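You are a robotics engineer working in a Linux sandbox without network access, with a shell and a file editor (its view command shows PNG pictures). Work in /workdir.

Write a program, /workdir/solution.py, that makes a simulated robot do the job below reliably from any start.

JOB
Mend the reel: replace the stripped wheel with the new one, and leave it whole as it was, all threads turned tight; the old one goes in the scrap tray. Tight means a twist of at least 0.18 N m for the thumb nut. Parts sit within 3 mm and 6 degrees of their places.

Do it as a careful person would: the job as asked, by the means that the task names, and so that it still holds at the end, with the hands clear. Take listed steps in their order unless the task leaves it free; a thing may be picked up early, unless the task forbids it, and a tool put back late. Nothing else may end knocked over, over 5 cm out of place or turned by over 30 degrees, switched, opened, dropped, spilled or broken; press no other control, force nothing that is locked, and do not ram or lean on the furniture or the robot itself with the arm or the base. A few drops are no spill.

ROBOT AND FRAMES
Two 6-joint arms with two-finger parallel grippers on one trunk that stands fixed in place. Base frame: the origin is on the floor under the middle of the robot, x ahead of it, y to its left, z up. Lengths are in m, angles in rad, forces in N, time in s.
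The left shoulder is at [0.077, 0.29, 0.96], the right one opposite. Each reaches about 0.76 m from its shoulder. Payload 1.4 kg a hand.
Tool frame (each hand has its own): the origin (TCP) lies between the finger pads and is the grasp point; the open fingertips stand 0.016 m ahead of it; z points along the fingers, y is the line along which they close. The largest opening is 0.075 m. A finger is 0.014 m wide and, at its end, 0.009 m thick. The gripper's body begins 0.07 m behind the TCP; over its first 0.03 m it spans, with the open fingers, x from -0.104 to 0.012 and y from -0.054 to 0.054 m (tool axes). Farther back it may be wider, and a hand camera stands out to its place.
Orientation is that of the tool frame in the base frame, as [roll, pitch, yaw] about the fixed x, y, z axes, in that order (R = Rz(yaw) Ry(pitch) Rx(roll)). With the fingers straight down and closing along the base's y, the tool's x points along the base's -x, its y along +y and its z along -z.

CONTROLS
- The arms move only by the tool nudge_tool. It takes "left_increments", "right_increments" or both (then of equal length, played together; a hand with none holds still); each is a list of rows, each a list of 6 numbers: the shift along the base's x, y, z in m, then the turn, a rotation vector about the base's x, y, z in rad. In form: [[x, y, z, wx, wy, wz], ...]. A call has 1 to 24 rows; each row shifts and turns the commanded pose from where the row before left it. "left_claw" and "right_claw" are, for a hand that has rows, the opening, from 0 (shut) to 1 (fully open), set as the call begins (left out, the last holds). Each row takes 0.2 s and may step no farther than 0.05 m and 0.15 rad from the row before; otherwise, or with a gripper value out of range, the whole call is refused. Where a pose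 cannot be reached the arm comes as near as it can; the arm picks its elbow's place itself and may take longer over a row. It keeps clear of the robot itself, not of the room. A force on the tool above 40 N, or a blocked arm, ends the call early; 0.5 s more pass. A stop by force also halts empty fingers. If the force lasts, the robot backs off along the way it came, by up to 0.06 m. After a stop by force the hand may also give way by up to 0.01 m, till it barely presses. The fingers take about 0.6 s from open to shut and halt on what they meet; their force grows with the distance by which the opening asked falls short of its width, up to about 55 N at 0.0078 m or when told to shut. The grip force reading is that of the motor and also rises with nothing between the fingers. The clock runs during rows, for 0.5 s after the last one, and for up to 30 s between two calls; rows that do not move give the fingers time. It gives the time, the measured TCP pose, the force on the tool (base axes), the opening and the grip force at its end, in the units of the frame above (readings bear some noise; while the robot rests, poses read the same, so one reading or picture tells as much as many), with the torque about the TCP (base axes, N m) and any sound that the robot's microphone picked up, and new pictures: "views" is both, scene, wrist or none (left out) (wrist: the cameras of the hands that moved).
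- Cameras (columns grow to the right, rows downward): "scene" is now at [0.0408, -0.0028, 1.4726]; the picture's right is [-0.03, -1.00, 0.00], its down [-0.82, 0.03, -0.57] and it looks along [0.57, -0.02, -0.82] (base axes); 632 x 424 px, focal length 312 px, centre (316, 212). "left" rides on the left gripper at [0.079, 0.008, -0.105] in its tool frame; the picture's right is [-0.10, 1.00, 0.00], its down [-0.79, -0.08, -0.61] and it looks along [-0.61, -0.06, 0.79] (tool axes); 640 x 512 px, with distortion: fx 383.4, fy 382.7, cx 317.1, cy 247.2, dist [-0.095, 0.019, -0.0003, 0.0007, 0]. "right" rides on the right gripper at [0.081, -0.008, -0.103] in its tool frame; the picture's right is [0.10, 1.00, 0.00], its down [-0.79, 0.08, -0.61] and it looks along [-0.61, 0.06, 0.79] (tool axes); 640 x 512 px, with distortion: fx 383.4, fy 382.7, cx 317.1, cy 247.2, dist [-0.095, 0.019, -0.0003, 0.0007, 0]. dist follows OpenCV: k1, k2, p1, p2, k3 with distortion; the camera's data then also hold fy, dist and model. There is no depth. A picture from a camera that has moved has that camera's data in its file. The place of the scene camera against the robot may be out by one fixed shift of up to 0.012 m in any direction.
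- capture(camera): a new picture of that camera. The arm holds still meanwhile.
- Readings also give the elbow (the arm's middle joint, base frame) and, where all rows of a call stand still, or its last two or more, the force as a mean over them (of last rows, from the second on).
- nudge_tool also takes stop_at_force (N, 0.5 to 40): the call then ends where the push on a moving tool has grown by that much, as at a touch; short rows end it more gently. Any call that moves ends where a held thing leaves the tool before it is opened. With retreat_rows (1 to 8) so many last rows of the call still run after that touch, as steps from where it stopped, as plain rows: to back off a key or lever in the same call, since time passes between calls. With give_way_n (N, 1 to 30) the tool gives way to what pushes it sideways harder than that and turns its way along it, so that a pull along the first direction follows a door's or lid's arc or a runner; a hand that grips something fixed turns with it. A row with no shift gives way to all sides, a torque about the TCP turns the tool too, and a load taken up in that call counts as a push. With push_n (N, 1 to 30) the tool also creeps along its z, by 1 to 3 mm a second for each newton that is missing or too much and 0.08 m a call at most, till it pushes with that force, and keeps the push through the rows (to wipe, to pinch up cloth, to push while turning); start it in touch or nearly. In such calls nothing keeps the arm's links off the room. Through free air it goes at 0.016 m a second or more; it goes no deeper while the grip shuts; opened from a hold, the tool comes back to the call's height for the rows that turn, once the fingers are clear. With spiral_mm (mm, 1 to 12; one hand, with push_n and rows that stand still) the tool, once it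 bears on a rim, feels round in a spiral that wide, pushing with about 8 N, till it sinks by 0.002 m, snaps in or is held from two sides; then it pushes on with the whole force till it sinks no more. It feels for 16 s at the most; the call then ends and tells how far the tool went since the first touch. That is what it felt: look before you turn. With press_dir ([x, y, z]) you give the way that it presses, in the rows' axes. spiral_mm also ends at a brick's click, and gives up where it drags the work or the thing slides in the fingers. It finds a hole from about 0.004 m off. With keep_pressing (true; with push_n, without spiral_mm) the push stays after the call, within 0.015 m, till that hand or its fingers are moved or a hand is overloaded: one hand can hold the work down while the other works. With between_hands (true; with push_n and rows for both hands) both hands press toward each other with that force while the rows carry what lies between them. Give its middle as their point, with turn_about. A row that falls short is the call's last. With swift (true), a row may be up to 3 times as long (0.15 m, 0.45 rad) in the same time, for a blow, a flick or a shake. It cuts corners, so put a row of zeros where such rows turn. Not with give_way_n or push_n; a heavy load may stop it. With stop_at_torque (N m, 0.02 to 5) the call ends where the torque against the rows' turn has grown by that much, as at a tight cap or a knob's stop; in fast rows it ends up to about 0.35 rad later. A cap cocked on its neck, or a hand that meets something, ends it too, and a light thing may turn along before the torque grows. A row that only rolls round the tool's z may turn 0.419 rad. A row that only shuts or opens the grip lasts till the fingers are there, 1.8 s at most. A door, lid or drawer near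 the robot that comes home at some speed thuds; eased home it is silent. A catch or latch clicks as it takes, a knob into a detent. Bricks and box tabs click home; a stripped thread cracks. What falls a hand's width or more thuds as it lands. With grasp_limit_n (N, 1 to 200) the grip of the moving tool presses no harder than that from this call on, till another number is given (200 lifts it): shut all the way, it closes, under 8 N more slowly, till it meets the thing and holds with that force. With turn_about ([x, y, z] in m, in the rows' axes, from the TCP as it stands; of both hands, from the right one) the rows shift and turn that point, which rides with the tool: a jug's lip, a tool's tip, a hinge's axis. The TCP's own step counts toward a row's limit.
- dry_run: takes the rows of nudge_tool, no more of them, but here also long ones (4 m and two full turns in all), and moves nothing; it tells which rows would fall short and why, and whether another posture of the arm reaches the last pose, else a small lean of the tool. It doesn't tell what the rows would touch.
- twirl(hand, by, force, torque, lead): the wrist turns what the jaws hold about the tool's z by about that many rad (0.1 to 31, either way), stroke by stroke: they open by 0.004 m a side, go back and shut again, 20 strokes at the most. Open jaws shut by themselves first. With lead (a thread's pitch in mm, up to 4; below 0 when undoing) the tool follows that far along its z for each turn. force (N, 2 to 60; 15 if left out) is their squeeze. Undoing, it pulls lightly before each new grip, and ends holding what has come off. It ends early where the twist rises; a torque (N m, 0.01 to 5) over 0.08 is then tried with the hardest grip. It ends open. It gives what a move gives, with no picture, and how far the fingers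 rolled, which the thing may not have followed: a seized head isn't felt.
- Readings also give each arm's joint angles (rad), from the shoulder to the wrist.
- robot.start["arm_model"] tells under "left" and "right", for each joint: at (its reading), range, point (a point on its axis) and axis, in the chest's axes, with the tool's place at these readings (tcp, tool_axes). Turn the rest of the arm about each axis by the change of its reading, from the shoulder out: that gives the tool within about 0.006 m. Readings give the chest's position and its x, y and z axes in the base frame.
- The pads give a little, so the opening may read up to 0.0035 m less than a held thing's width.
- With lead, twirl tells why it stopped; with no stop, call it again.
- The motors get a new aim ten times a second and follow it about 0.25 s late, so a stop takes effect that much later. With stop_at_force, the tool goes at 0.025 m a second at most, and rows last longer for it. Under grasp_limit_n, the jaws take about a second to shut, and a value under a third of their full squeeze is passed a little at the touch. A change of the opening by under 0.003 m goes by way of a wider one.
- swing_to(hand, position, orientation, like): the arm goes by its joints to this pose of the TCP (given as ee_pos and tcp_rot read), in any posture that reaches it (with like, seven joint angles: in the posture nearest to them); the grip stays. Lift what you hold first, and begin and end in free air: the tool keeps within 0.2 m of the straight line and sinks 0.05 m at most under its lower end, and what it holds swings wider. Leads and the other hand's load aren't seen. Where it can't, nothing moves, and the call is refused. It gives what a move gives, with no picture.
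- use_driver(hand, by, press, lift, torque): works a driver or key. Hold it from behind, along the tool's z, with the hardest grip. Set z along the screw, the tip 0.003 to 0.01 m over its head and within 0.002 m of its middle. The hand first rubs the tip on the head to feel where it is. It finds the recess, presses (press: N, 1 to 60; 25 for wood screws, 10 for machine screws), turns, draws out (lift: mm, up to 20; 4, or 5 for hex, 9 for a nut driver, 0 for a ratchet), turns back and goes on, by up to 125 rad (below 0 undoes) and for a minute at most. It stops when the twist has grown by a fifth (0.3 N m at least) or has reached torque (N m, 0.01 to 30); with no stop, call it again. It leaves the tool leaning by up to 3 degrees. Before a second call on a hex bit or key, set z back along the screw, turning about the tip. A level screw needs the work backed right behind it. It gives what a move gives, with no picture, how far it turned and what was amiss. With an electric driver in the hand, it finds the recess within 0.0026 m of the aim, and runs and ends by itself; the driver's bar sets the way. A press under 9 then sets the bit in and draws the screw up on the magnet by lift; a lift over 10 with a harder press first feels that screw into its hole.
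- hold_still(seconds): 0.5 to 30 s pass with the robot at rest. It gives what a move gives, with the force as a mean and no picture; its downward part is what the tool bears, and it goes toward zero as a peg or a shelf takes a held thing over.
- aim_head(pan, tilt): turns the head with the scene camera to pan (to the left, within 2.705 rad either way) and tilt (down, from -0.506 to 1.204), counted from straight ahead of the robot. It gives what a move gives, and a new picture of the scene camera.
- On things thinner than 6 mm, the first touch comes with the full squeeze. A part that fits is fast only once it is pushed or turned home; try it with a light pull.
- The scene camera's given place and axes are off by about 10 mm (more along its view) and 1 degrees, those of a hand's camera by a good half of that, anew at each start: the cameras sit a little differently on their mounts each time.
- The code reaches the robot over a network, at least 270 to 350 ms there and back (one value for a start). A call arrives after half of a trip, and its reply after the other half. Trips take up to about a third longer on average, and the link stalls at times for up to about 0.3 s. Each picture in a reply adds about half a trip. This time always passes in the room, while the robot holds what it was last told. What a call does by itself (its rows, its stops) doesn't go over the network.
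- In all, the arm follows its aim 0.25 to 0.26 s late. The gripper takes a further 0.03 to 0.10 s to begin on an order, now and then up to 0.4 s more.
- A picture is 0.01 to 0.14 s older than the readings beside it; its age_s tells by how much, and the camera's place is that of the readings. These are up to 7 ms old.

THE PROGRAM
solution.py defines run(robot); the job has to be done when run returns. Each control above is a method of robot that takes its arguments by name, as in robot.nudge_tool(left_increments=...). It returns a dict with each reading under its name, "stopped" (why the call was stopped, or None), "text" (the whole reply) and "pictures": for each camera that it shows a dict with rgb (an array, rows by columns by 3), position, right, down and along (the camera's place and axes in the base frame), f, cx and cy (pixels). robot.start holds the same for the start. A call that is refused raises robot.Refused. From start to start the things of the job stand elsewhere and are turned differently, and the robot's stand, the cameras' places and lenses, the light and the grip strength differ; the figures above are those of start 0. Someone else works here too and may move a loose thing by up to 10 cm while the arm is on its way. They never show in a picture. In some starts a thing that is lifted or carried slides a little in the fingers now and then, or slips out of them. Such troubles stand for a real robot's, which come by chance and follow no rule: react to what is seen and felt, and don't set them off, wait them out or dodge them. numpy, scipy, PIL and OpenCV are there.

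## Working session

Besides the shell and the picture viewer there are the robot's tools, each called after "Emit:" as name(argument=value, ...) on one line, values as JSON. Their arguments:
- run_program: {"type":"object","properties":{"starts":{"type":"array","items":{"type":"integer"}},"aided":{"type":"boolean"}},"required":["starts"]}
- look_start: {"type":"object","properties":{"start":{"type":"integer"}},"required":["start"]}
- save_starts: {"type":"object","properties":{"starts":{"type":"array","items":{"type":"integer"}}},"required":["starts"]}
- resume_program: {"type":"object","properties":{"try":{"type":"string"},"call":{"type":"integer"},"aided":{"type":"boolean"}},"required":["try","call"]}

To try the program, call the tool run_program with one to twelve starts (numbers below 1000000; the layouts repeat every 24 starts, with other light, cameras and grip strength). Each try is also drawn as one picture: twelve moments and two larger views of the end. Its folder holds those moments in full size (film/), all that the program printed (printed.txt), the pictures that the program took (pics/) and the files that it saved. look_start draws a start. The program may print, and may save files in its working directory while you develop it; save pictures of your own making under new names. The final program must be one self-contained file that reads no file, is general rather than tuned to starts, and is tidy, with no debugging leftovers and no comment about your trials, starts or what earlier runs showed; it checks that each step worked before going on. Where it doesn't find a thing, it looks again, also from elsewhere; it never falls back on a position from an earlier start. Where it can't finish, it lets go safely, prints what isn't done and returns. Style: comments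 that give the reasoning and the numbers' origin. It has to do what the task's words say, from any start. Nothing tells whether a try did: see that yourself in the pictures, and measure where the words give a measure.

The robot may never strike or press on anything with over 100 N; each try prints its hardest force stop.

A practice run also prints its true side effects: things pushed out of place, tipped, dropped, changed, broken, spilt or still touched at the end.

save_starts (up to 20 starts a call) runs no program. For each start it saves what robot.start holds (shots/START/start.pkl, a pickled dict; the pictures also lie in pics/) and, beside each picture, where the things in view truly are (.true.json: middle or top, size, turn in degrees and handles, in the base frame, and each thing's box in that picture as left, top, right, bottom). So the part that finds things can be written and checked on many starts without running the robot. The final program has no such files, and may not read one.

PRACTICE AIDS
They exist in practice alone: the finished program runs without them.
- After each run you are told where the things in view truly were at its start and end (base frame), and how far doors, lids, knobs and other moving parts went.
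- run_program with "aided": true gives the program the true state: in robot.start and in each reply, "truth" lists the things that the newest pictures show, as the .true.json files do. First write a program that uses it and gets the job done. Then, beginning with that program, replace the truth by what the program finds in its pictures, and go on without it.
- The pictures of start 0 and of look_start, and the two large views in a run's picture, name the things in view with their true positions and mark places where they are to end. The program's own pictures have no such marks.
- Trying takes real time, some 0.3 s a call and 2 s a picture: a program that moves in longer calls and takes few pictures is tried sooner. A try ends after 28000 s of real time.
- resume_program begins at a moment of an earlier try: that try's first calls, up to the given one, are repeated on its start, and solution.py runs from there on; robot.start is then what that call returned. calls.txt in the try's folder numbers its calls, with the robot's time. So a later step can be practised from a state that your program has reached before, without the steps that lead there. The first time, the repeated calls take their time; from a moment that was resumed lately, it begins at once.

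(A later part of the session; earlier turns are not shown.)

```bash
cd /workdir && cat src/c_models.py src/d_arm.py
```

```text
# ------------------------------------------------------------------------------ the gripper

# Outline of the two fingers as the right hand's camera sees them (tool axes, jaws shut), triangulated
# from pictures at several openings, with the points to take on each stretch. The left hand is its
# mirror image.
FINGER_OUTLINES = (
    (1, np.array([[6.7, 25.9, -57.8], [6.3, 7.0, -11.8], [6.2, 2.45, 14.6], [5.95, 0.0, 15.65],
                  [-5.1, 0.0, 15.6], [-17.5, -0.15, 1.1], [-36.4, 1.35, -18.85]]) * MM,
     (12, 8, 1, 4, 4, 9)),
    (-1, np.array([[3.8, -25.1, -59.9], [6.0, -23.4, -49.6], [6.05, -7.5, -11.8], [5.85, -2.9, 14.85],
                   [6.2, -0.2, 15.7], [-4.75, -0.05, 15.2], [-17.45, -0.1, 1.65],
                   [-35.5, -1.35, -18.15]]) * MM,
     (3, 12, 8, 1, 4, 4, 9)))
FULL_OPENING = 75 * MM
PINCH = np.array([0, 0, 9.5 * MM])  # where the pads take a part: 6.5 mm behind the fingertips


def finger_outlines(side, opening):
    mirror = [1, -1, 1] if side == "left" else [1, 1, 1]
    return [((corners + [0, sign * opening / 2, 0]) * mirror, counts)
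            for sign, corners, counts in FINGER_OUTLINES]


def hand_points(opening):
    """Points on the outside of the fingers, the gripper's body, the wrist and the camera."""
    half = opening / 2
    return np.r_[box((-0.006, 0.007), (-half - 0.004, -half, half, half + 0.004), (0.016,)),
                 box((-0.017, 0.007), (-half - 0.008, -half, half, half + 0.008), (0.001,)),
                 box((-0.037, 0.007), (-half - 0.013, half + 0.013), (-0.02,)),
                 box((-0.104, -0.046, 0.012), (-0.06, 0, 0.06), (-0.065, -0.1, -0.16)),
                 box((0.06, 0.08, 0.1), (-0.025, 0, 0.025), (-0.09, -0.125))]


def grip_pose(point, yaw, lean):
    """The tool's pose with its pinch at a point and its fingers leaning toward the bearing yaw."""
    rotation = turn(yaw * UP) @ turn([0, -lean, 0]) @ FINGERS_DOWN
    return pose(rotation, point - rotation @ PINCH)


def design_seat(side):
    """The hand camera's pose in the tool frame as drawn; each one really sits about 5 mm off."""
    sign = 1 if side == "left" else -1
    along, right = np.array([-0.6094, -0.0597 * sign, 0.7906]), np.array([-0.0975 * sign, 0.9952, 0])
    return pose(squared_up(np.array([right, np.cross(along, right), along]).T),
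                [0.0795, 0.0078 * sign, -0.1046])


def find_seat(picture, side, opening):
    """Fits the dark fingers' outline; gives the camera's true pose in the tool frame, and the fit."""
    view = View(picture, design_seat(side))
    darkness = -view.tones.max(-1)
    edges = []
    for corners, counts in finger_outlines(side, opening):
        middle = corners[[1, -2]].mean(0)
        for start, end, count in zip(corners, corners[1:], counts):
            across = np.cross(end - start, start - view.eye)
            across *= np.sign(across @ (start - middle))
            edges.append(line_edge(start, end, unit(across), count, darkness, least=5, scatter=0.25))
    outline = joined(edges)
    shifts = lattice((15 * MM, 0.75 * MM), (15 * MM, 0.75 * MM), (22 * MM, 2 * MM)) @ view.frame[:3, :3].T
    start = best_of(view, lambda frame: [outline.only(slice(None, None, 2))], [np.eye(4)], shifts, cap=5)
    fit = Fit(view, lambda frame: [outline], np.eye(4), spread(10 * MM, 0.8 * DEG), (6, 4, 2, 2), start,
              pivot=view.eye)
    return inverse(fit.frame) @ view.frame, fit


def hide_gripper(view, tool, side, opening):
    for corners, _ in finger_outlines(side, opening):
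        root = corners[[0, -1]] + [[0, 0, -5 * MM], [-25 * MM, 0, -30 * MM]]
        pixels = view.project(carry(tool, np.r_[root[:1], corners, root[1:]]))
        outline = [np.round(pixels).astype(np.int32)]
        cv2.fillPoly(view.hidden, outline, 1)
        cv2.polylines(view.hidden, outline, True, 1, 5)
    view.hidden |= view.mask_of(carry(tool, box((-0.09, 0.012), (-0.07, 0.07), (-0.1, -0.055))), 3)


# ------------------------------------------------------------------------------ the reel's parts

class Part:
    """A round part, in a frame at the middle of its underside. Measures are given in mm.

    tubes (inner radius, outer radius, low, high) make up its bulk. rims (radius, height) and flanks
    (radius, low, high) are the edges that show, and face (radius, height) is a ring in its colour.
    It is held at the height grip, where it is width wide, and belongs at the height seat in the jig.
    """

    def __init__(self, name, tubes, rims, flanks, colour=pale, face=(0, 0), grip=0, width=0, seat=0,
                 toothed=False):
        self.name, self.colour, self.toothed = name, colour, toothed
        self.tubes, self.rims, self.flanks = (np.array(rows) * MM for rows in (tubes, rims, flanks))
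        self.face = face[0] * MM * circle(24) + face[1] * MM * UP
        self.grip, self.width, self.seat = grip * MM, width * MM, seat * MM
        self.radius, self.top = self.tubes[:, 1].max(), self.tubes[:, 3].max()
        self.hull = np.concatenate([cylinder(*tube[1:]) for tube in self.tubes])

    def covers(self, frame, points, eye, grow):
        """Which of the points the part, standing at frame, hides from the eye."""
        start = carry(inverse(frame), points)
        ray = carry(inverse(frame), eye) - start
        nearest = -(start[:, :2] * ray[:, :2]).sum(1) / np.maximum((ray[:, :2] ** 2).sum(1), 1e-12)
        covered = np.zeros(len(start), bool)
        for inner, outer, low, high in self.tubes:
            ends = np.sort([(level - start[:, 2]) / ray[:, 2] for level in (low - grow, high + grow)], 0)
            enters, leaves = ends.clip(0.004, 1)  # a point does not hide itself
            first, least, last = (np.linalg.norm(start[:, :2] + share[:, None] * ray[:, :2], axis=1)
                                  for share in (enters, nearest.clip(enters, leaves), leaves))
            covered |= (leaves > enters) & (least < outer + grow) & (np.maximum(first, last) > inner - grow)
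        return covered

    def edges(self, view, frame, others=(), teeth=True):
        eye = carry(inverse(frame), view.eye)
        options = dict(image=view.tones, least=2.5)
        edges = [round_edge(radius, height * UP, int(14 + radius / (0.7 * MM)), **options)
                 for radius, height in self.rims]
        for radius, low, high in self.flanks:
            for sign in (-1, 1):
                out = heading(bearing(eye) + sign * np.arccos(radius / max(np.hypot(*eye[:2]), radius)))
                edges.append(line_edge(radius * out + low * UP, radius * out + high * UP, out,
                                       int((high - low) / (2 * MM)), **options))
        if self.toothed and teeth:
            for angle in np.arange(TEETH) * TOOTH:
                tip, root, last_root = (radius * heading(angle + ahead) + DISC_TOP * UP for radius, ahead in
                                        ((TIP_RADIUS, 0), (ROOT_RADIUS, 0), (ROOT_RADIUS, -TOOTH)))
                edges += [line_edge(last_root, tip, heading(angle), 2, **options),
                          line_edge(root, tip, heading(angle + np.pi / 2), 1, **options)]
        outline = joined(edges)
        points = carry(frame, outline.points)
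        covered = self.covers(frame, points, view.eye, -0.3 * MM)
        return [uncovered(outline.only(~covered), frame, view, others)]

    def find(self, view, guess, covariance, others=(), pivot=None, starts=None):
        """Fits the part near a guess, after a search over three sigma of its place."""
        variances, axes = np.linalg.eigh(covariance[:3, :3])
        # Along the view a shift changes little in the picture, so it may be sought in longer steps.
        sight = unit(guess[:3, 3] - view.eye)
        steps = 0.7 * MM / np.maximum(np.linalg.norm(np.cross(axes.T, sight), axis=1), 0.2)
        halves = 3 * np.sqrt(variances)
        if np.prod(2 * halves / steps + 1) > 12000:
            halves[np.abs(axes.T @ sight).argmax() if variances[0] > 0.3 * variances[2] else 0] = 0
        start = best_of(view, lambda frame: self.edges(view, frame, others, teeth=False), starts or [guess],
                        lattice(*zip(halves, steps)) @ axes.T, cap=5, blur=1.2)
        if self.toothed:
            phases = [start @ upright((0, 0, 0), angle) for angle in np.linspace(-0.45, 0.5, 20) * TOOTH]
            start = best_of(view, lambda frame: self.edges(view, frame, others), phases, np.zeros((1, 3)))
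        fit = Fit(view, lambda frame: self.edges(view, frame, others), guess, covariance, (4, 3, 2, 1.5),
                  start, pivot)
        tint, in_sight = view.share_of(self.colour, carry(fit.frame, self.face))
        fit.sure = fit.count >= 20 and fit.share >= 0.45 and tint >= 0.4 and in_sight >= 0.2
        return fit


def uncovered(edge, frame, view, others):
    """What is left of an edge behind the other parts, given with their poses."""
    for part, place in others:
        edge = edge.only(~part.covers(place, carry(frame, edge.points), view.eye, 0.7 * MM))
    return edge


def taken_along(others, old, new):
    return [(part, new @ inverse(old) @ place) for part, place in others]


# All measures are from pictures of the parts from several sides, scaled by the lid's 80 mm. Heights
# in the jig count from the bench. Rims are a little less than the bulk, as their edges are broken.
TEETH, TIP_RADIUS, ROOT_RADIUS, DISC_TOP = 18, 24.7 * MM, 20.5 * MM, 7 * MM
TOOTH = 2 * np.pi / TEETH
WHEEL_SHAPE = dict(tubes=[(5.3, 24.5, 0, 7), (5.3, 12, 7, 25)], rims=[(11.8, 25), (5.6, 25), (11.9, 7)],
                   flanks=[(12, 8, 24)], face=(8.7, 25), grip=18, width=24, seat=18, toothed=True)
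OLD_WHEEL = Part("stripped wheel", colour=brown, **WHEEL_SHAPE)
NEW_WHEEL = Part("new wheel", colour=azure, **WHEEL_SHAPE)
LID = Part("lid", tubes=[(5.3, 36.5, 0, 5), (5.3, 40, 5, 8), (5.3, 13, 8, 23)],
           rims=[(40.1, 8), (13, 8.5), (12.6, 23), (5.6, 23)], flanks=[(13, 9, 22)],
           face=(30, 8), grip=18.5, width=26, seat=39)
NUT = Part("thumb nut", tubes=[(4.2, 11.5, 0, 5), (4.2, 14, 5, 15)],
           rims=[(13.6, 15), (4.1, 15), (13.7, 5), (11.5, 0)], flanks=[(13.9, 5.5, 14.5)],
           colour=black, face=(9, 15), grip=10.5, width=28, seat=62)
CASE = Part("case", tubes=[(0, 40, 14, 18), (37, 40, 18, 44), (0, 5, 18, 62), (0, 4, 62, 76)],
            rims=[(40.05, 44), (3.3, 76)], flanks=[(5, 46, 61), (4, 63, 75)], face=(38.5, 44))
STUD_TOP = CASE.top
PITCH, THREAD = 1.25 * MM, 7.5 * MM  # the nut comes free of the thread that far above its seat


# ------------------------------------------------------------------------------ plate and tray

class Slab:
    """A box of warm colour that stands on the bench; xs, ys and top are its extent in its frame."""

    def __init__(self, xs, ys, top, colour, taper=0):
        self.xs, self.ys, self.top, self.taper = np.array(xs) * MM, np.array(ys) * MM, top * MM, taper * MM
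        self.colour = colour
        self.hull = box(self.xs, self.ys, (0, self.top))
        corners = self.hull[[0, 4, 6, 2]]
        self.sides = [(a, b, unit(np.cross(b - a, UP))) for a, b in zip(corners, np.roll(corners, -1, 0))]

    def outline(self, view, frame, image):
        """Its outline against the bench: the foot of the sides that face the eye, else their top."""
        eye = carry(inverse(frame), view.eye)
        rises = [self.top * UP if (eye - a) @ out < 0 else -self.taper * out for a, _, out in self.sides]
        return joined([line_edge(a + rise, b + rise, out, 16, image, least=8, scatter=1.0)
                       for (a, b, out), rise in zip(self.sides, rises)])

    def rim(self, image):
        return joined([line_edge(a + self.top * UP, b + self.top * UP, out, 24, image, least=8)
                       for a, b, out in self.sides])

    def find(self, view, guess, covariance, pivot=None, others=(), yaws=(0,), step=2 * MM, reaches=(16, 10, 6, 3)):
        # Whatever is not bench counts for most, so that a white label does not break the outline.
        image = cv2.GaussianBlur(np.float32(35 * warm(view.rgb) + 65 * ~teal(view.rgb)), (0, 0), 1.0)

        def edges_at(frame):
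            return [uncovered(self.outline(view, frame, image), frame, view, taken_along(others, guess, frame))]

        lever = 0 if pivot is None else np.linalg.norm(pivot - guess[:3, 3])
        half = 2.5 * (np.sqrt(covariance[:3, :3].trace() / 2) + lever * np.sqrt(covariance[3:, 3:].trace() / 3))
        half = np.clip(half, 3 * step, 25 * step)
        start = best_of(view, edges_at, [guess @ upright((0, 0, 0), yaw) for yaw in yaws],
                        lattice((half, step), (half, step), (0, step)), cap=10, blur=0.2 * reaches[0])
        return Fit(view, edges_at, guess, covariance, reaches, start, pivot)


# The jig's frame stands on the bench under the reel's post, with x toward the case's lug.
PLATE = Slab((-62, 72), (-70, 70), 14, orange)
TRAY = Slab((-60, 60), (-60, 60), 30, scarlet, taper=3)
TRAY_FLOOR, TRAY_INSIDE = 4 * MM, 56 * MM
SCREWS = [np.array([x, y, 14.7]) * MM for x in (-54, 64) for y in (-62, 62)]
SCREW_RADIUS = 3.9 * MM
LUG = box((0.038, 0.066), (-0.028, 0.028), (0.014, 0.032))  # with the two blocks that flank it
BLOCKS = box((0.050, 0.054, 0.058), (-0.022, -0.019, 0.019, 0.022), (0.026,))


def find_plate(view, guess, covariance, pivot, others):
    """Fits the plate by its colour, then finely by the rim of its top and by its four screws."""
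    rough = PLATE.find(view, guess, covariance, pivot, others,
                       yaws=np.array([0, -4, 4]) * DEG if covariance[5, 5] > (2 * DEG) ** 2 else (0,))
    red = np.ascontiguousarray(view.rgb[..., 0])  # in red the top outshines flanks, bench and screws
    screws = joined([round_edge(SCREW_RADIUS, centre, 12, red, darker_outside=False, least=8, scatter=0.3)
                     for centre in SCREWS])
    lug = view.mask_of(carry(rough.frame, LUG), 2)
    edges = [uncovered(edge.only(view.at(lug, edge.in_picture(view, rough.frame)[0]) == 0), rough.frame,
                       view, taken_along(others, guess, rough.frame)) for edge in (PLATE.rim(red), screws)]
    fit = Fit(view, lambda frame: edges, guess, covariance, (7, 4, 3, 2), rough.frame, pivot)
    fit.sure = fit.count >= 25 and fit.share >= 0.75
    return fit


# ------------------------------------------------------------------------------ one arm

class Trouble(Exception):
    """A step did not go as it should; the message says what was seen."""


class Misreading:
    """How far the tool truly is from where the motors read it, learnt from pictures of the plate.

    A Gaussian process: zero errors and sag of the joints and a shift of the whole scene hold
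    everywhere, a smaller share only in like postures, and backlash only until a joint moves again.
    """

    ZERO = np.array([0.6, 0.8, 0.8, 2.0, 2.0, 2.5]) * DEG
    SAG = np.array([0, 1.2, 1.2, 2.0, 0, 0]) * DEG  # per metre of lever
    LOCAL = np.array([0.08, 0.1, 0.12, 0.25, 0.25, 0.3]) * DEG
    BACKLASH = np.array([0.15, 0.05, 0.06, 0.12, 0.17, 0.2]) * DEG

    def __init__(self, chain):
        self.chain, self.fixes = chain, []
        self.kernel, self.weights = None, None

    def features(self, joints, travel):
        tool, points, _ = self.chain.forward(joints)
        jacobian = self.chain.jacobian(joints)[1]
        levers = np.linalg.norm((tool[:3, 3] - points)[:, :2], axis=1)
        scene = np.c_[12 * MM * np.eye(6)[:, :3], np.r_[np.cross(UP, tool[:3, 3] - [0.45, 0, 0]), UP] * DEG]
        seat = np.kron(np.diag([1 * MM, 0.4 * DEG]), tool[:3, :3])
        return np.c_[jacobian * self.ZERO, jacobian * self.SAG * levers, scene, seat], jacobian, joints, travel

    def likeness(self, one, other):
        near = np.exp(-0.5 * (((one[2] - other[2]) / [0.4, 0.3, 0.3, 0.4, 0.4, 0.9]) ** 2).sum())
        unmoved = np.exp(-np.abs(one[3] - other[3]) / 0.02)
        return one[0] @ other[0].T + (one[1] * (near * self.LOCAL ** 2 + unmoved * self.BACKLASH ** 2)) @ other[1].T

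    def learn(self, joints, travel, error, covariance):
        # A new fix replaces an older one from much the same posture, so that the list stays short.
        older = [fix for fix in self.fixes[:-2] if np.abs(fix[0][2] - joints).max() > 0.03]
        self.fixes = older[-20:] + self.fixes[-2:] + [(self.features(joints, travel), error, covariance)]
        self.kernel = np.block([[self.likeness(one[0], other[0]) + (one[2] if one is other else 0)
                                 for other in self.fixes] for one in self.fixes])
        self.weights = np.linalg.solve(self.kernel, np.concatenate([fix[1] for fix in self.fixes]))

    def expected(self, joints, travel):
        here = self.features(joints, travel)
        return np.hstack([self.likeness(here, fix[0]) for fix in self.fixes]) @ self.weights if self.fixes \
            else np.zeros(6)

    def doubt(self, joints, travel):
        here = self.features(joints, travel)
        if not self.fixes:
            return self.likeness(here, here)
        cross = np.hstack([self.likeness(here, fix[0]) for fix in self.fixes])
        return self.likeness(here, here) - cross @ np.linalg.solve(self.kernel, cross.T)


def line(start, goal, step, least=2):
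    """Poses on the straight way to a goal, a row apart. The last rows slow down."""
    way = gap(goal, start)
    count = int(max(np.ceil(np.linalg.norm(way[:3]) / step), np.ceil(np.linalg.norm(way[3:]) / 0.1), least))
    shares = np.r_[np.arange(1, count), count - 0.35, count] / count
    return [moved(start, share * way) for share in shares]


class Arm:
    """Moves the true tool, not the read one, and makes up for the friction in the joints.

    A joint starts to move only when its command leads it by some play, which is its friction over its
    stiffness. So every path is worked out in the joints, with the play added in the way each one runs.
    """

    def __init__(self, robot, side):
        self.robot, self.side = robot, side
        self.chain = Chain(robot.start, side)
        self.shoulder = self.chain.points[0]
        self.misreading = Misreading(self.chain)
        self.play = np.array([4, 11, 7.5, 4, 4, 6]) * 1e-3  # typical, in rad; refined as the arm works
        self.lead, self.travel = np.zeros(6), np.zeros(6)
        self.joints, self.seat, self.opening, self.twist, self.tool = None, None, FULL_OPENING, 0.0, None
        self.note(robot.start)

    def note(self, reply):
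        """Takes in the readings. The tool's pose has more digits than the angles and sharpens them."""
        joints = np.array(reply[self.side + "_joint angles"])[self.chain.used]
        tool, jacobian = self.chain.jacobian(joints)
        read = pose(Rotation.from_euler("xyz", reply[self.side + "_tcp_rot"]).as_matrix(), reply[self.side + "_ee_pos"])
        weights = 1 / np.r_[[1e-4] * 3, [6e-4] * 3]
        joints = joints + np.linalg.lstsq(np.r_[jacobian * weights[:, None], np.eye(6) / 7e-4],
                                          np.r_[gap(read, tool) * weights, np.zeros(6)], rcond=None)[0]
        if self.joints is not None:
            self.travel = self.travel + np.maximum(np.abs(joints - self.joints) - 5e-4, 0)
        self.joints = joints
        self.opening, self.twist = reply[self.side + "_width"], reply[self.side + "_ft_torque"][2]
        self.tool = moved(self.chain.tool_at(joints), self.misreading.expected(joints, self.travel))

    @property
    def pinch(self):
        return carry(self.tool, PINCH)

    @property
    def doubt(self):
        return self.misreading.doubt(self.joints, self.travel)

    def correct(self, true_tool, covariance):
        read = self.chain.tool_at(self.joints)
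        self.misreading.learn(self.joints, self.travel, gap(true_tool, read), covariance)
        self.tool = moved(read, self.misreading.expected(self.joints, self.travel))

    def joints_for(self, goal, joints, rounds=2):
        for _ in range(rounds):
            error = self.misreading.expected(joints, self.travel + np.abs(joints - self.joints))
            joints = self.chain.solve(moved(goal, -error), joints)
            if joints is None:
                break
        return joints

    def reaches(self, goal):
        """Whether a pose is within reach, with 12 mm and some angle in every joint to spare."""
        outward = unit(goal[:3, 3] - self.shoulder)
        guess = np.array([bearing(outward), 0.6, 1.4, 0.6, np.pi / 2, 0])
        joints = self.joints_for(shifted(goal, 12 * MM * outward), self.chain.facing(guess, goal))
        return self.chain.slack(joints) > 0.07

    def send(self, rows, opening=None, **options):
        aim = self.chain.tool_at(self.joints + self.lead)
        options[self.side + "_increments"] = [[float(value) for value in row] for row in rows]
        if opening is not None:
            options[self.side + "_claw"] = float(opening / FULL_OPENING)
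        reply = self.robot.nudge_tool(**options)
        self.note(reply)
        for row in rows:
            aim = moved(aim, row)
        commanded = None if reply["stopped"] else self.chain.solve(aim, self.joints)
        self.lead = np.zeros(6) if commanded is None else commanded - self.joints
        return reply

    def follow(self, poses, free=True, **options):
        """Runs through poses; gives why the robot stopped on the way, if it did.

        After a move in free air, a lead beyond the play can only be drift of the command and is
        forgotten. In touch with something it is a force, and the next move takes it back.
        """
        start, first_lead = self.joints, self.lead
        joints, anchor, lead = start, start, self.lead.clip(-self.play, self.play)
        aim, rows = self.chain.tool_at(start + self.lead), []
        for goal in poses:
            joints = self.joints_for(goal, joints)
            if self.chain.slack(joints) < 0:
                raise Trouble(f"the {self.side} arm cannot reach {goal[:3, 3].round(3)}")
            runs = np.abs(joints - anchor) > 5e-4
            lead = np.where(runs, np.sign(joints - anchor) * self.play, lead)
            anchor = np.where(runs, joints, anchor)
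            row = gap(self.chain.tool_at(anchor + lead), aim)
            parts = int(max(np.linalg.norm(row[:3]) / 0.048, np.linalg.norm(row[3:]) / 0.148)) + 1
            rows += [row / parts] * parts
            aim = moved(aim, row)
        rows.append(np.zeros(6))
        for first in range(0, len(rows), 24):
            stopped = self.send(rows[first:first + 24], **options)["stopped"]
            if stopped:
                return stopped
        if free:
            if np.abs(anchor - start).max() < 0.1:  # on a short way, a shortfall on turning back is play
                turned_back = np.abs(lead - first_lead) > 1.5 * self.play
                shortfall = (np.sign(lead) * (anchor - self.joints)).clip(-4e-3, 4e-3)
                self.play = (self.play + 0.2 * shortfall * turned_back).clip(1e-3, 0.03)
            self.forget_drift()
        return None

    def forget_drift(self):
        self.lead = self.lead.clip(-self.play, self.play)

    def run(self, poses, **options):
        stopped = self.follow(poses, **options)
        if stopped:
            raise Trouble(f"the {self.side} arm was stopped: {stopped}")

    def go(self, goal, step=20 * MM):
        self.run(line(self.tool, goal, step))

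    def miss(self, goal):
        """How far the pinch is from where it is at goal, a degree of turn counting as 0.7 mm."""
        return max(np.linalg.norm(carry(goal, PINCH) - self.pinch),
                   np.linalg.norm(gap(goal, self.tool)[3:]) * 0.7 * MM / DEG)

    def settle(self, goal, within=0.7 * MM, tries=5):
        for _ in range(tries):
            if self.miss(goal) < within:
                break
            self.go(goal, 6 * MM)

    def lower(self, goal, step=3 * MM, beyond=2.5 * MM):
        """Feels its way straight down to a pose and a little beyond; gives the height left above it.

        The arm gives by about 1.5 mm for each newton, so a step that is held up presses gently.
        """
        height, stalls = self.tool[2, 3] - goal[2, 3], 0
        for _ in range(60):
            if height < -beyond or stalls == 2:
                break
            stride = step if height > 2 * step and not stalls else 3 * MM + 2 * MM * stalls
            self.run(line(self.tool, shifted(goal, (height - stride) * UP), 3 * MM), free=False)
            sunk, height = height - (self.tool[2, 3] - goal[2, 3]), self.tool[2, 3] - goal[2, 3]
            stalls = stalls + 1 if sunk < 0.25 * stride else 0
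            if sunk > 0.7 * stride:
                self.forget_drift()
        return height

    def rise(self, height, step=8 * MM):
        """Goes straight up in steps, each of which takes back what the one before strayed."""
        start = self.tool
        for share in np.linspace(0, 1, int(np.ceil(height / step)) + 1)[1:]:
            self.run(line(self.tool, shifted(start, share * height * UP), 4 * MM))

    def relax(self):
        """Takes the command back to where the joints are, so that the hand does not jump on opening."""
        excess = gap(self.chain.tool_at(self.joints + self.lead.clip(-0.5 * self.play, 0.5 * self.play)),
                     self.chain.tool_at(self.joints + self.lead))
        parts = int(max(np.linalg.norm(excess[:3]) / 0.01, np.linalg.norm(excess[3:]) / 0.05)) + 1
        self.send([excess / parts] * parts + [np.zeros(6)])

    def open(self, opening):
        self.send([np.zeros(6)] * 3, opening)

    def shut(self, force):
        self.send([np.zeros(6)] * 4, 0.0, grasp_limit_n=force)

    def holds(self, part):
        """The pads give, so a held part reads up to 3.5 mm under its width."""
        return part.width - 5 * MM < self.opening < part.width + 2.5 * MM

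    def look(self):
        view = View(self.robot.capture(camera=self.side)["pictures"][self.side], self.tool @ self.seat)
        hide_gripper(view, self.tool, self.side, self.opening)
        return view
```

```bash
cd /workdir && cat src/e_bench.py && cat ex/dev.py
```

```text
# ------------------------------------------------------------------------------ the bench from above

CELL = 3 * MM
MAP_X, MAP_Y = np.arange(0.1, 1.0, CELL), np.arange(-0.7, 0.7, CELL)
LOOSE_HEIGHT = 30 * MM  # no loose thing of the job is taller than the tray


def largest(mask):
    _, labels, sizes, _ = cv2.connectedComponentsWithStats(mask.astype(np.uint8))
    return labels == 1 + sizes[1:, cv2.CC_STAT_AREA].argmax() if len(sizes) > 1 else mask


def filled_hull(mask):
    hull = np.zeros(mask.shape, np.uint8)
    if mask.any():
        cv2.fillConvexPoly(hull, cv2.convexHull(cv2.findNonZero(mask.astype(np.uint8))), 1)
    return hull > 0


def depth_in(mask):
    return cv2.distanceTransform(mask.astype(np.uint8), cv2.DIST_L2, 5) * CELL


def mean_over_ring(mask, inner, outer):
    offsets = np.arange(-int(outer / CELL), int(outer / CELL) + 1) * CELL
    radii = np.hypot(*np.meshgrid(offsets, offsets))
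    ring = ((radii >= inner) & (radii <= outer)).astype(np.float32)
    return cv2.filter2D(mask.astype(np.float32), -1, ring / ring.sum(), borderType=cv2.BORDER_CONSTANT)


class Survey:
    """The head camera's picture, laid out on the bench's plane at the height level."""

    def __init__(self, picture, level):
        self.view, self.level = View(picture), level
        self.places = np.stack(np.meshgrid(MAP_X, MAP_Y, [level], indexing="ij"), -1)[:, :, 0]
        self.pixels = self.view.project(self.places)
        self.rgb = cv2.remap(self.view.rgb, self.pixels.astype(np.float32), None, cv2.INTER_LINEAR)
        mat = ndimage.binary_opening(teal(self.rgb), iterations=2)
        self.bench = filled_hull(largest(mat))
        self.free = ndimage.binary_closing(mat) & self.bench
        # The leaflet is the largest pale thing on the bench, and its drawings look like the parts.
        paper = largest(ndimage.binary_closing(pale(self.rgb), iterations=2) & (depth_in(self.bench) > 10 * MM))
        paper &= paper.sum() * CELL ** 2 > 0.015
        foot = self.view.eye * [1, 1, 0]
        paper[self.cells(foot + 1.5 * (self.places[paper] - foot))] = True  # it goes on past the bench
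        self.leaflet = filled_hull(paper)
        self.heights = None

    def spot(self, colour, radius, height, avoid=()):
        """The middle of the likeliest patch of a colour, about radius wide and lying at height."""
        patch = colour(self.rgb) & self.bench
        for place, reach in avoid:
            patch &= np.linalg.norm((self.places - place)[..., :2], axis=-1) > reach
        filled = mean_over_ring(patch, 0, 0.85 * radius)
        apart = mean_over_ring(self.free, 1.4 * radius + 10 * MM, 1.4 * radius + 22 * MM)
        alone = 1 - mean_over_ring(patch, 1.4 * radius + 10 * MM, 1.4 * radius + 22 * MM)
        score = (filled > 0.3) * filled * alone * (0.3 + apart) * np.where(self.leaflet, 0.3, 1)
        if score.max() < 0.08:
            return None
        peak = self.places[np.unravel_index(score.argmax(), score.shape)]
        middle = self.places[patch & (np.linalg.norm(self.places - peak, axis=-1) < 1.5 * radius)].mean(0)
        # What is raised is seen against a place farther from the camera.
        return middle + (self.view.eye - middle) * [1, 1, 0] * height / (self.view.eye[2] - self.level)

    def find_part(self, part, avoid=()):
        return self.spot(part.colour, part.radius, 0.3 * part.top, avoid)

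    def find_slab(self, slab, give=0.5 * MM):
        middle = self.spot(slab.colour, 65 * MM, slab.top / 2)
        if middle is None:
            return None
        guess = upright(middle)
        fit = slab.find(self.view, guess, spread([12 * MM, 12 * MM, give], [1e-3, 1e-3, 1.0]),
                        yaws=np.arange(-45, 45, 6) * DEG, step=3 * MM, reaches=(4, 3, 2))
        return fit.frame if fit.share > 0.6 else None

    def find_jig(self):
        """The plate's pose. Its size in the picture tells the bench's height, the lug's dark blocks its yaw."""
        square = self.find_slab(PLATE, give=30 * MM)
        if square is None:
            return None
        middle = [PLATE.xs.mean(), 0, 0]
        turns = [square @ upright(middle, yaw) @ upright(np.negative(middle)) for yaw in np.arange(4) * np.pi / 2]
        guess = min(turns, key=lambda frame: self.view.at(self.view.rgb, self.view.project(carry(frame, BLOCKS)))[:, 0].mean())
        red = np.ascontiguousarray(self.view.rgb[..., 0])
        rim = uncovered(PLATE.rim(red), guess, self.view, [(CASE, guess)])
        fit = Fit(self.view, lambda frame: [rim], guess, spread([10 * MM, 10 * MM, 20 * MM], [1e-4, 1e-4, 0.1]), (3, 2, 2))
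        return levelled(fit.frame) if fit.share > 0.6 else None

    def shadow(self, points, grow=1):
        """The cells that a body with these corners hides."""
        return self.view.at(self.view.mask_of(points, grow), self.pixels) > 0

    def build_heights(self, jig, without=()):
        """How tall things may be over each cell. without lists bodies (corners) that do not count."""
        heights = np.where(self.bench & ~self.free, LOOSE_HEIGHT, 0.0)
        for points in [*without, carry(jig, PLATE.hull), carry(jig, CASE.hull)]:
            heights[self.shadow(points)] = 0
        heights = ndimage.grey_opening(heights, 3)  # drops the fringes that are left
        local = carry(inverse(jig), self.places)[..., :2]
        radii = np.linalg.norm(local, axis=-1)
        for cells, top in ([((local > body.min(0)[:2]) & (local < body.max(0)[:2])).all(-1), body[:, 2].max()]
                           for body in (PLATE.hull, LUG)):
            heights[cells] = top
        heights[radii < LID.radius + CELL] = LID.seat + 8 * MM
        heights[radii < NUT.radius + CELL] = NUT.seat + NUT.top
        # The leaflet leans back from its foot; a slope of 2 is steeper than it stands.
        self.heights = np.maximum(heights, ndimage.maximum_filter(2 * depth_in(self.leaflet), 5))

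    def cells(self, points):
        index = np.round((points[..., :2] - [MAP_X[0], MAP_Y[0]]) / CELL).astype(int)
        return tuple(np.moveaxis(index.clip(0, np.array(self.free.shape) - 1), -1, 0))

    def headroom(self, points):
        """How far the lowest of the points is above what stands on the bench there."""
        return (points[:, 2] - self.level - self.heights[self.cells(points)]).min()

    def free_places(self, radius, near):
        """Places with room for a part and the fingers round it, the handiest first."""
        room = depth_in(self.free)[::4, ::4]
        places = self.places[::4, ::4]
        cost = np.linalg.norm(places - near, axis=-1) - 1.5 * np.minimum(room, radius + 45 * MM)
        roomy = room > radius + 24 * MM
        return places[roomy][cost[roomy].argsort()]




# ======================= development wrapper (not part of the solution)
import pickle, traceback, functools, time as _time, os
np.set_printoptions(precision=2, suppress=True, linewidth=220)
_LOG, _STATE = [], {'n': 0, 'clock': 0, 'truth': {}}
def _say(*a): print(f"[{_STATE['n']:4d} {_STATE['clock']:6.1f}]", *a, flush=True)
class _Proxy:
    def __init__(s, r): s._r = r; s.start = r.start; s.Refused = r.Refused
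    def __getattr__(s, name):
        f = getattr(s._r, name)
        def call(**k):
            r = f(**k); _STATE['n'] += 1; _STATE['clock'] = r.get('clock', _STATE['clock'])
            for t in r.get('truth') or []:
                if 'centre' in t: _STATE['truth'][t['name']] = t
            if r.get('pictures'): _STATE['pic'] = list(r['pictures'].values())[0]; _STATE['picn'] = _STATE['n']; _PICS[_STATE['n']] = _pack(_STATE['pic'])
            _LOG.append((name, k, {a: b for a, b in r.items() if a != 'pictures'}))
            extra = [l for l in r['text'].split('\n') if l and not l.startswith(('left_', 'right_', 'chest', 'head', 'clock'))]
            if r.get('stopped') or (extra and name == 'nudge_tool'): _say('  !!', name, r.get('stopped'), extra)
            return r
        return call
_PICS, _FITS, _FIX, _MOVES = {}, [], [], []
def _pack(p): return {**p, 'rgb': cv2.imencode('.png', np.asarray(p['rgb']))[1]}
def _truth(name):
    t = _STATE['truth'].get({'lid': 'reel lid', 'case': 'reel case'}.get(name, name))
    return '' if t is None else f"T{np.array(t['centre'])*1000} y{t['yaw']:.0f} t{t['tilt']}"
_find = Part.find
def _pfind(self, view, guess, covariance, others=(), pivot=None, starts=None):
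    f = _find(self, view, guess, covariance, others, pivot, starts); j = _STATE['job'].jig
    rel = (f.frame[:3, 3] - j[:3, 3]) * 1000
    _say(f"    fit {self.name:14s} {'ok ' if f.sure else 'NO '} n{f.count} sh{f.share:.2f} st{f.strain:.1f} at{rel} tilt{f.frame[:2,2]/DEG} d{(f.frame[:3,3]-guess[:3,3])*1000}", 'WIDE' if starts else '', _truth(self.name))
    _FITS.append(dict(pic=_STATE['picn'], name=self.name, cam=view.frame, hidden=np.packbits(view.hidden), guess=guess, cov=covariance, others=[(p.name, q.copy()) for p, q in others], pivot=pivot, starts=starts, frame=f.frame.copy(), found=f.found, agrees=f.agrees, sure=f.sure, truth=dict(_STATE['truth']), jig=j))
    return f
Part.find = _pfind
_plate = find_plate
def find_plate(view, guess, covariance, pivot, others):
    f = _plate(view, guess, covariance, pivot, others); d = f.frame @ inverse(guess)
    _say(f"    plate {'ok ' if f.sure else 'NO '} n{f.count} sh{f.share:.2f} st{f.strain:.1f} d{(carry(d,pivot)-pivot)*1000} r{turn_of(d[:3,:3])/DEG} prior{np.sqrt(np.diag(covariance))[:3]*1000} sd{np.sqrt(np.diag(f.covariance))[:3]*1000}")
    _FITS.append(dict(pic=_STATE['picn'], name='plate', cam=view.frame, hidden=np.packbits(view.hidden), guess=guess, cov=covariance, others=[(p.name, q.copy()) for p, q in others], pivot=pivot, frame=f.frame, found=f.found, agrees=f.agrees, sure=f.sure))
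    return f
_slab = Slab.find
def _sfind(self, view, guess, covariance, *a, **k):
    f = _slab(self, view, guess, covariance, *a, **k)
    if self is TRAY:
        _say(f"    tray n{f.count} sh{f.share:.2f} d{(f.frame[:3,3]-guess[:3,3])*1000}")
        _FITS.append(dict(pic=_STATE['picn'], name='tray', cam=view.frame, hidden=np.packbits(view.hidden), guess=guess, cov=covariance, frame=f.frame, found=f.found, agrees=f.agrees, sure=f.share > 0.6))
    return f
Slab.find = _sfind
_learn = Misreading.learn
def _mlearn(self, *a): _FIX.append((self.chain.points[0][1], *a)); _learn(self, *a)
Misreading.learn = _mlearn
_follow = Arm.follow
def _afollow(self, poses, **k):
    q0, l0, t0 = self.joints, self.lead, self.tool; r = _follow(self, poses, **k); g = gap(self.tool, poses[-1])
    _MOVES.append((self.side, q0, l0, self.joints_for(poses[-1], self.joints), self.joints, self.play, len(poses), k, _STATE['n']))
    _say(f"      mv {self.side[0]} {len(poses):2d} by{gap(poses[-1],t0)[:3]*1000} err{g[:3]*1000} {g[3:]/DEG} w{self.opening*1000:.1f} tw{self.twist:.2f}", '' if k.get('free', True) else 'contact')
    return r
Arm.follow = _afollow
def _brief(x):
    if isinstance(x, Part): return x.name
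    if isinstance(x, Arm): return x.side
    if isinstance(x, (float, np.floating)): return f'{x:.3f}'
    if isinstance(x, np.ndarray): return str(np.round((x[:3, 3] if x.ndim == 2 else x) * 1000))
    if isinstance(x, (tuple, list)): return '(' + ', '.join(map(_brief, x)) + ')'
    return x if isinstance(x, str) else type(x).__name__ if x is not None and not isinstance(x, (int, bool)) else str(x)
def _trace(cls, name):
    f = getattr(cls, name)
    @functools.wraps(f)
    def g(self, *a, **k):
        _say(name, *map(_brief, a)); r = f(self, *a, **k)
        if r is not None: _say(' ', name, '->', _brief(r))
        return r
    setattr(cls, name, g)
for _n in list(vars(Job)):
    if callable(vars(Job)[_n]) and not _n.startswith(('_', 'see_', 'above', 'others', 'yaw_at', 'grips', 'swing_round', 'stand_clear', 'travel', 'pose_in', 'place_on', 'let_go', 'fits')) and _n != 'look': _trace(Job, _n)
_trace(Arm, 'lower')
_init = Job.__init__
def _jinit(self, robot): _STATE['job'] = self; _init(self, robot)
Job.__init__ = _jinit
_run = run
def run(robot):
    t = _time.time()
    try: _run(_Proxy(robot))
    except BaseException: _say('CRASH', traceback.format_exc()[-900:])
    finally:
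        j = _STATE.get('job'); _say('END real', round(_time.time() - t), 'cpu', round(_time.process_time()), [a.play * 1000 for a in j.arms])
        pickle.dump(dict(start={k: v for k, v in robot.start.items() if k != 'pictures'}, log=_LOG, pics=_PICS, fits=_FITS, fixes=_FIX, moves=_MOVES, seats=[a.seat for a in j.arms]), open('log.pkl', 'wb'))
```

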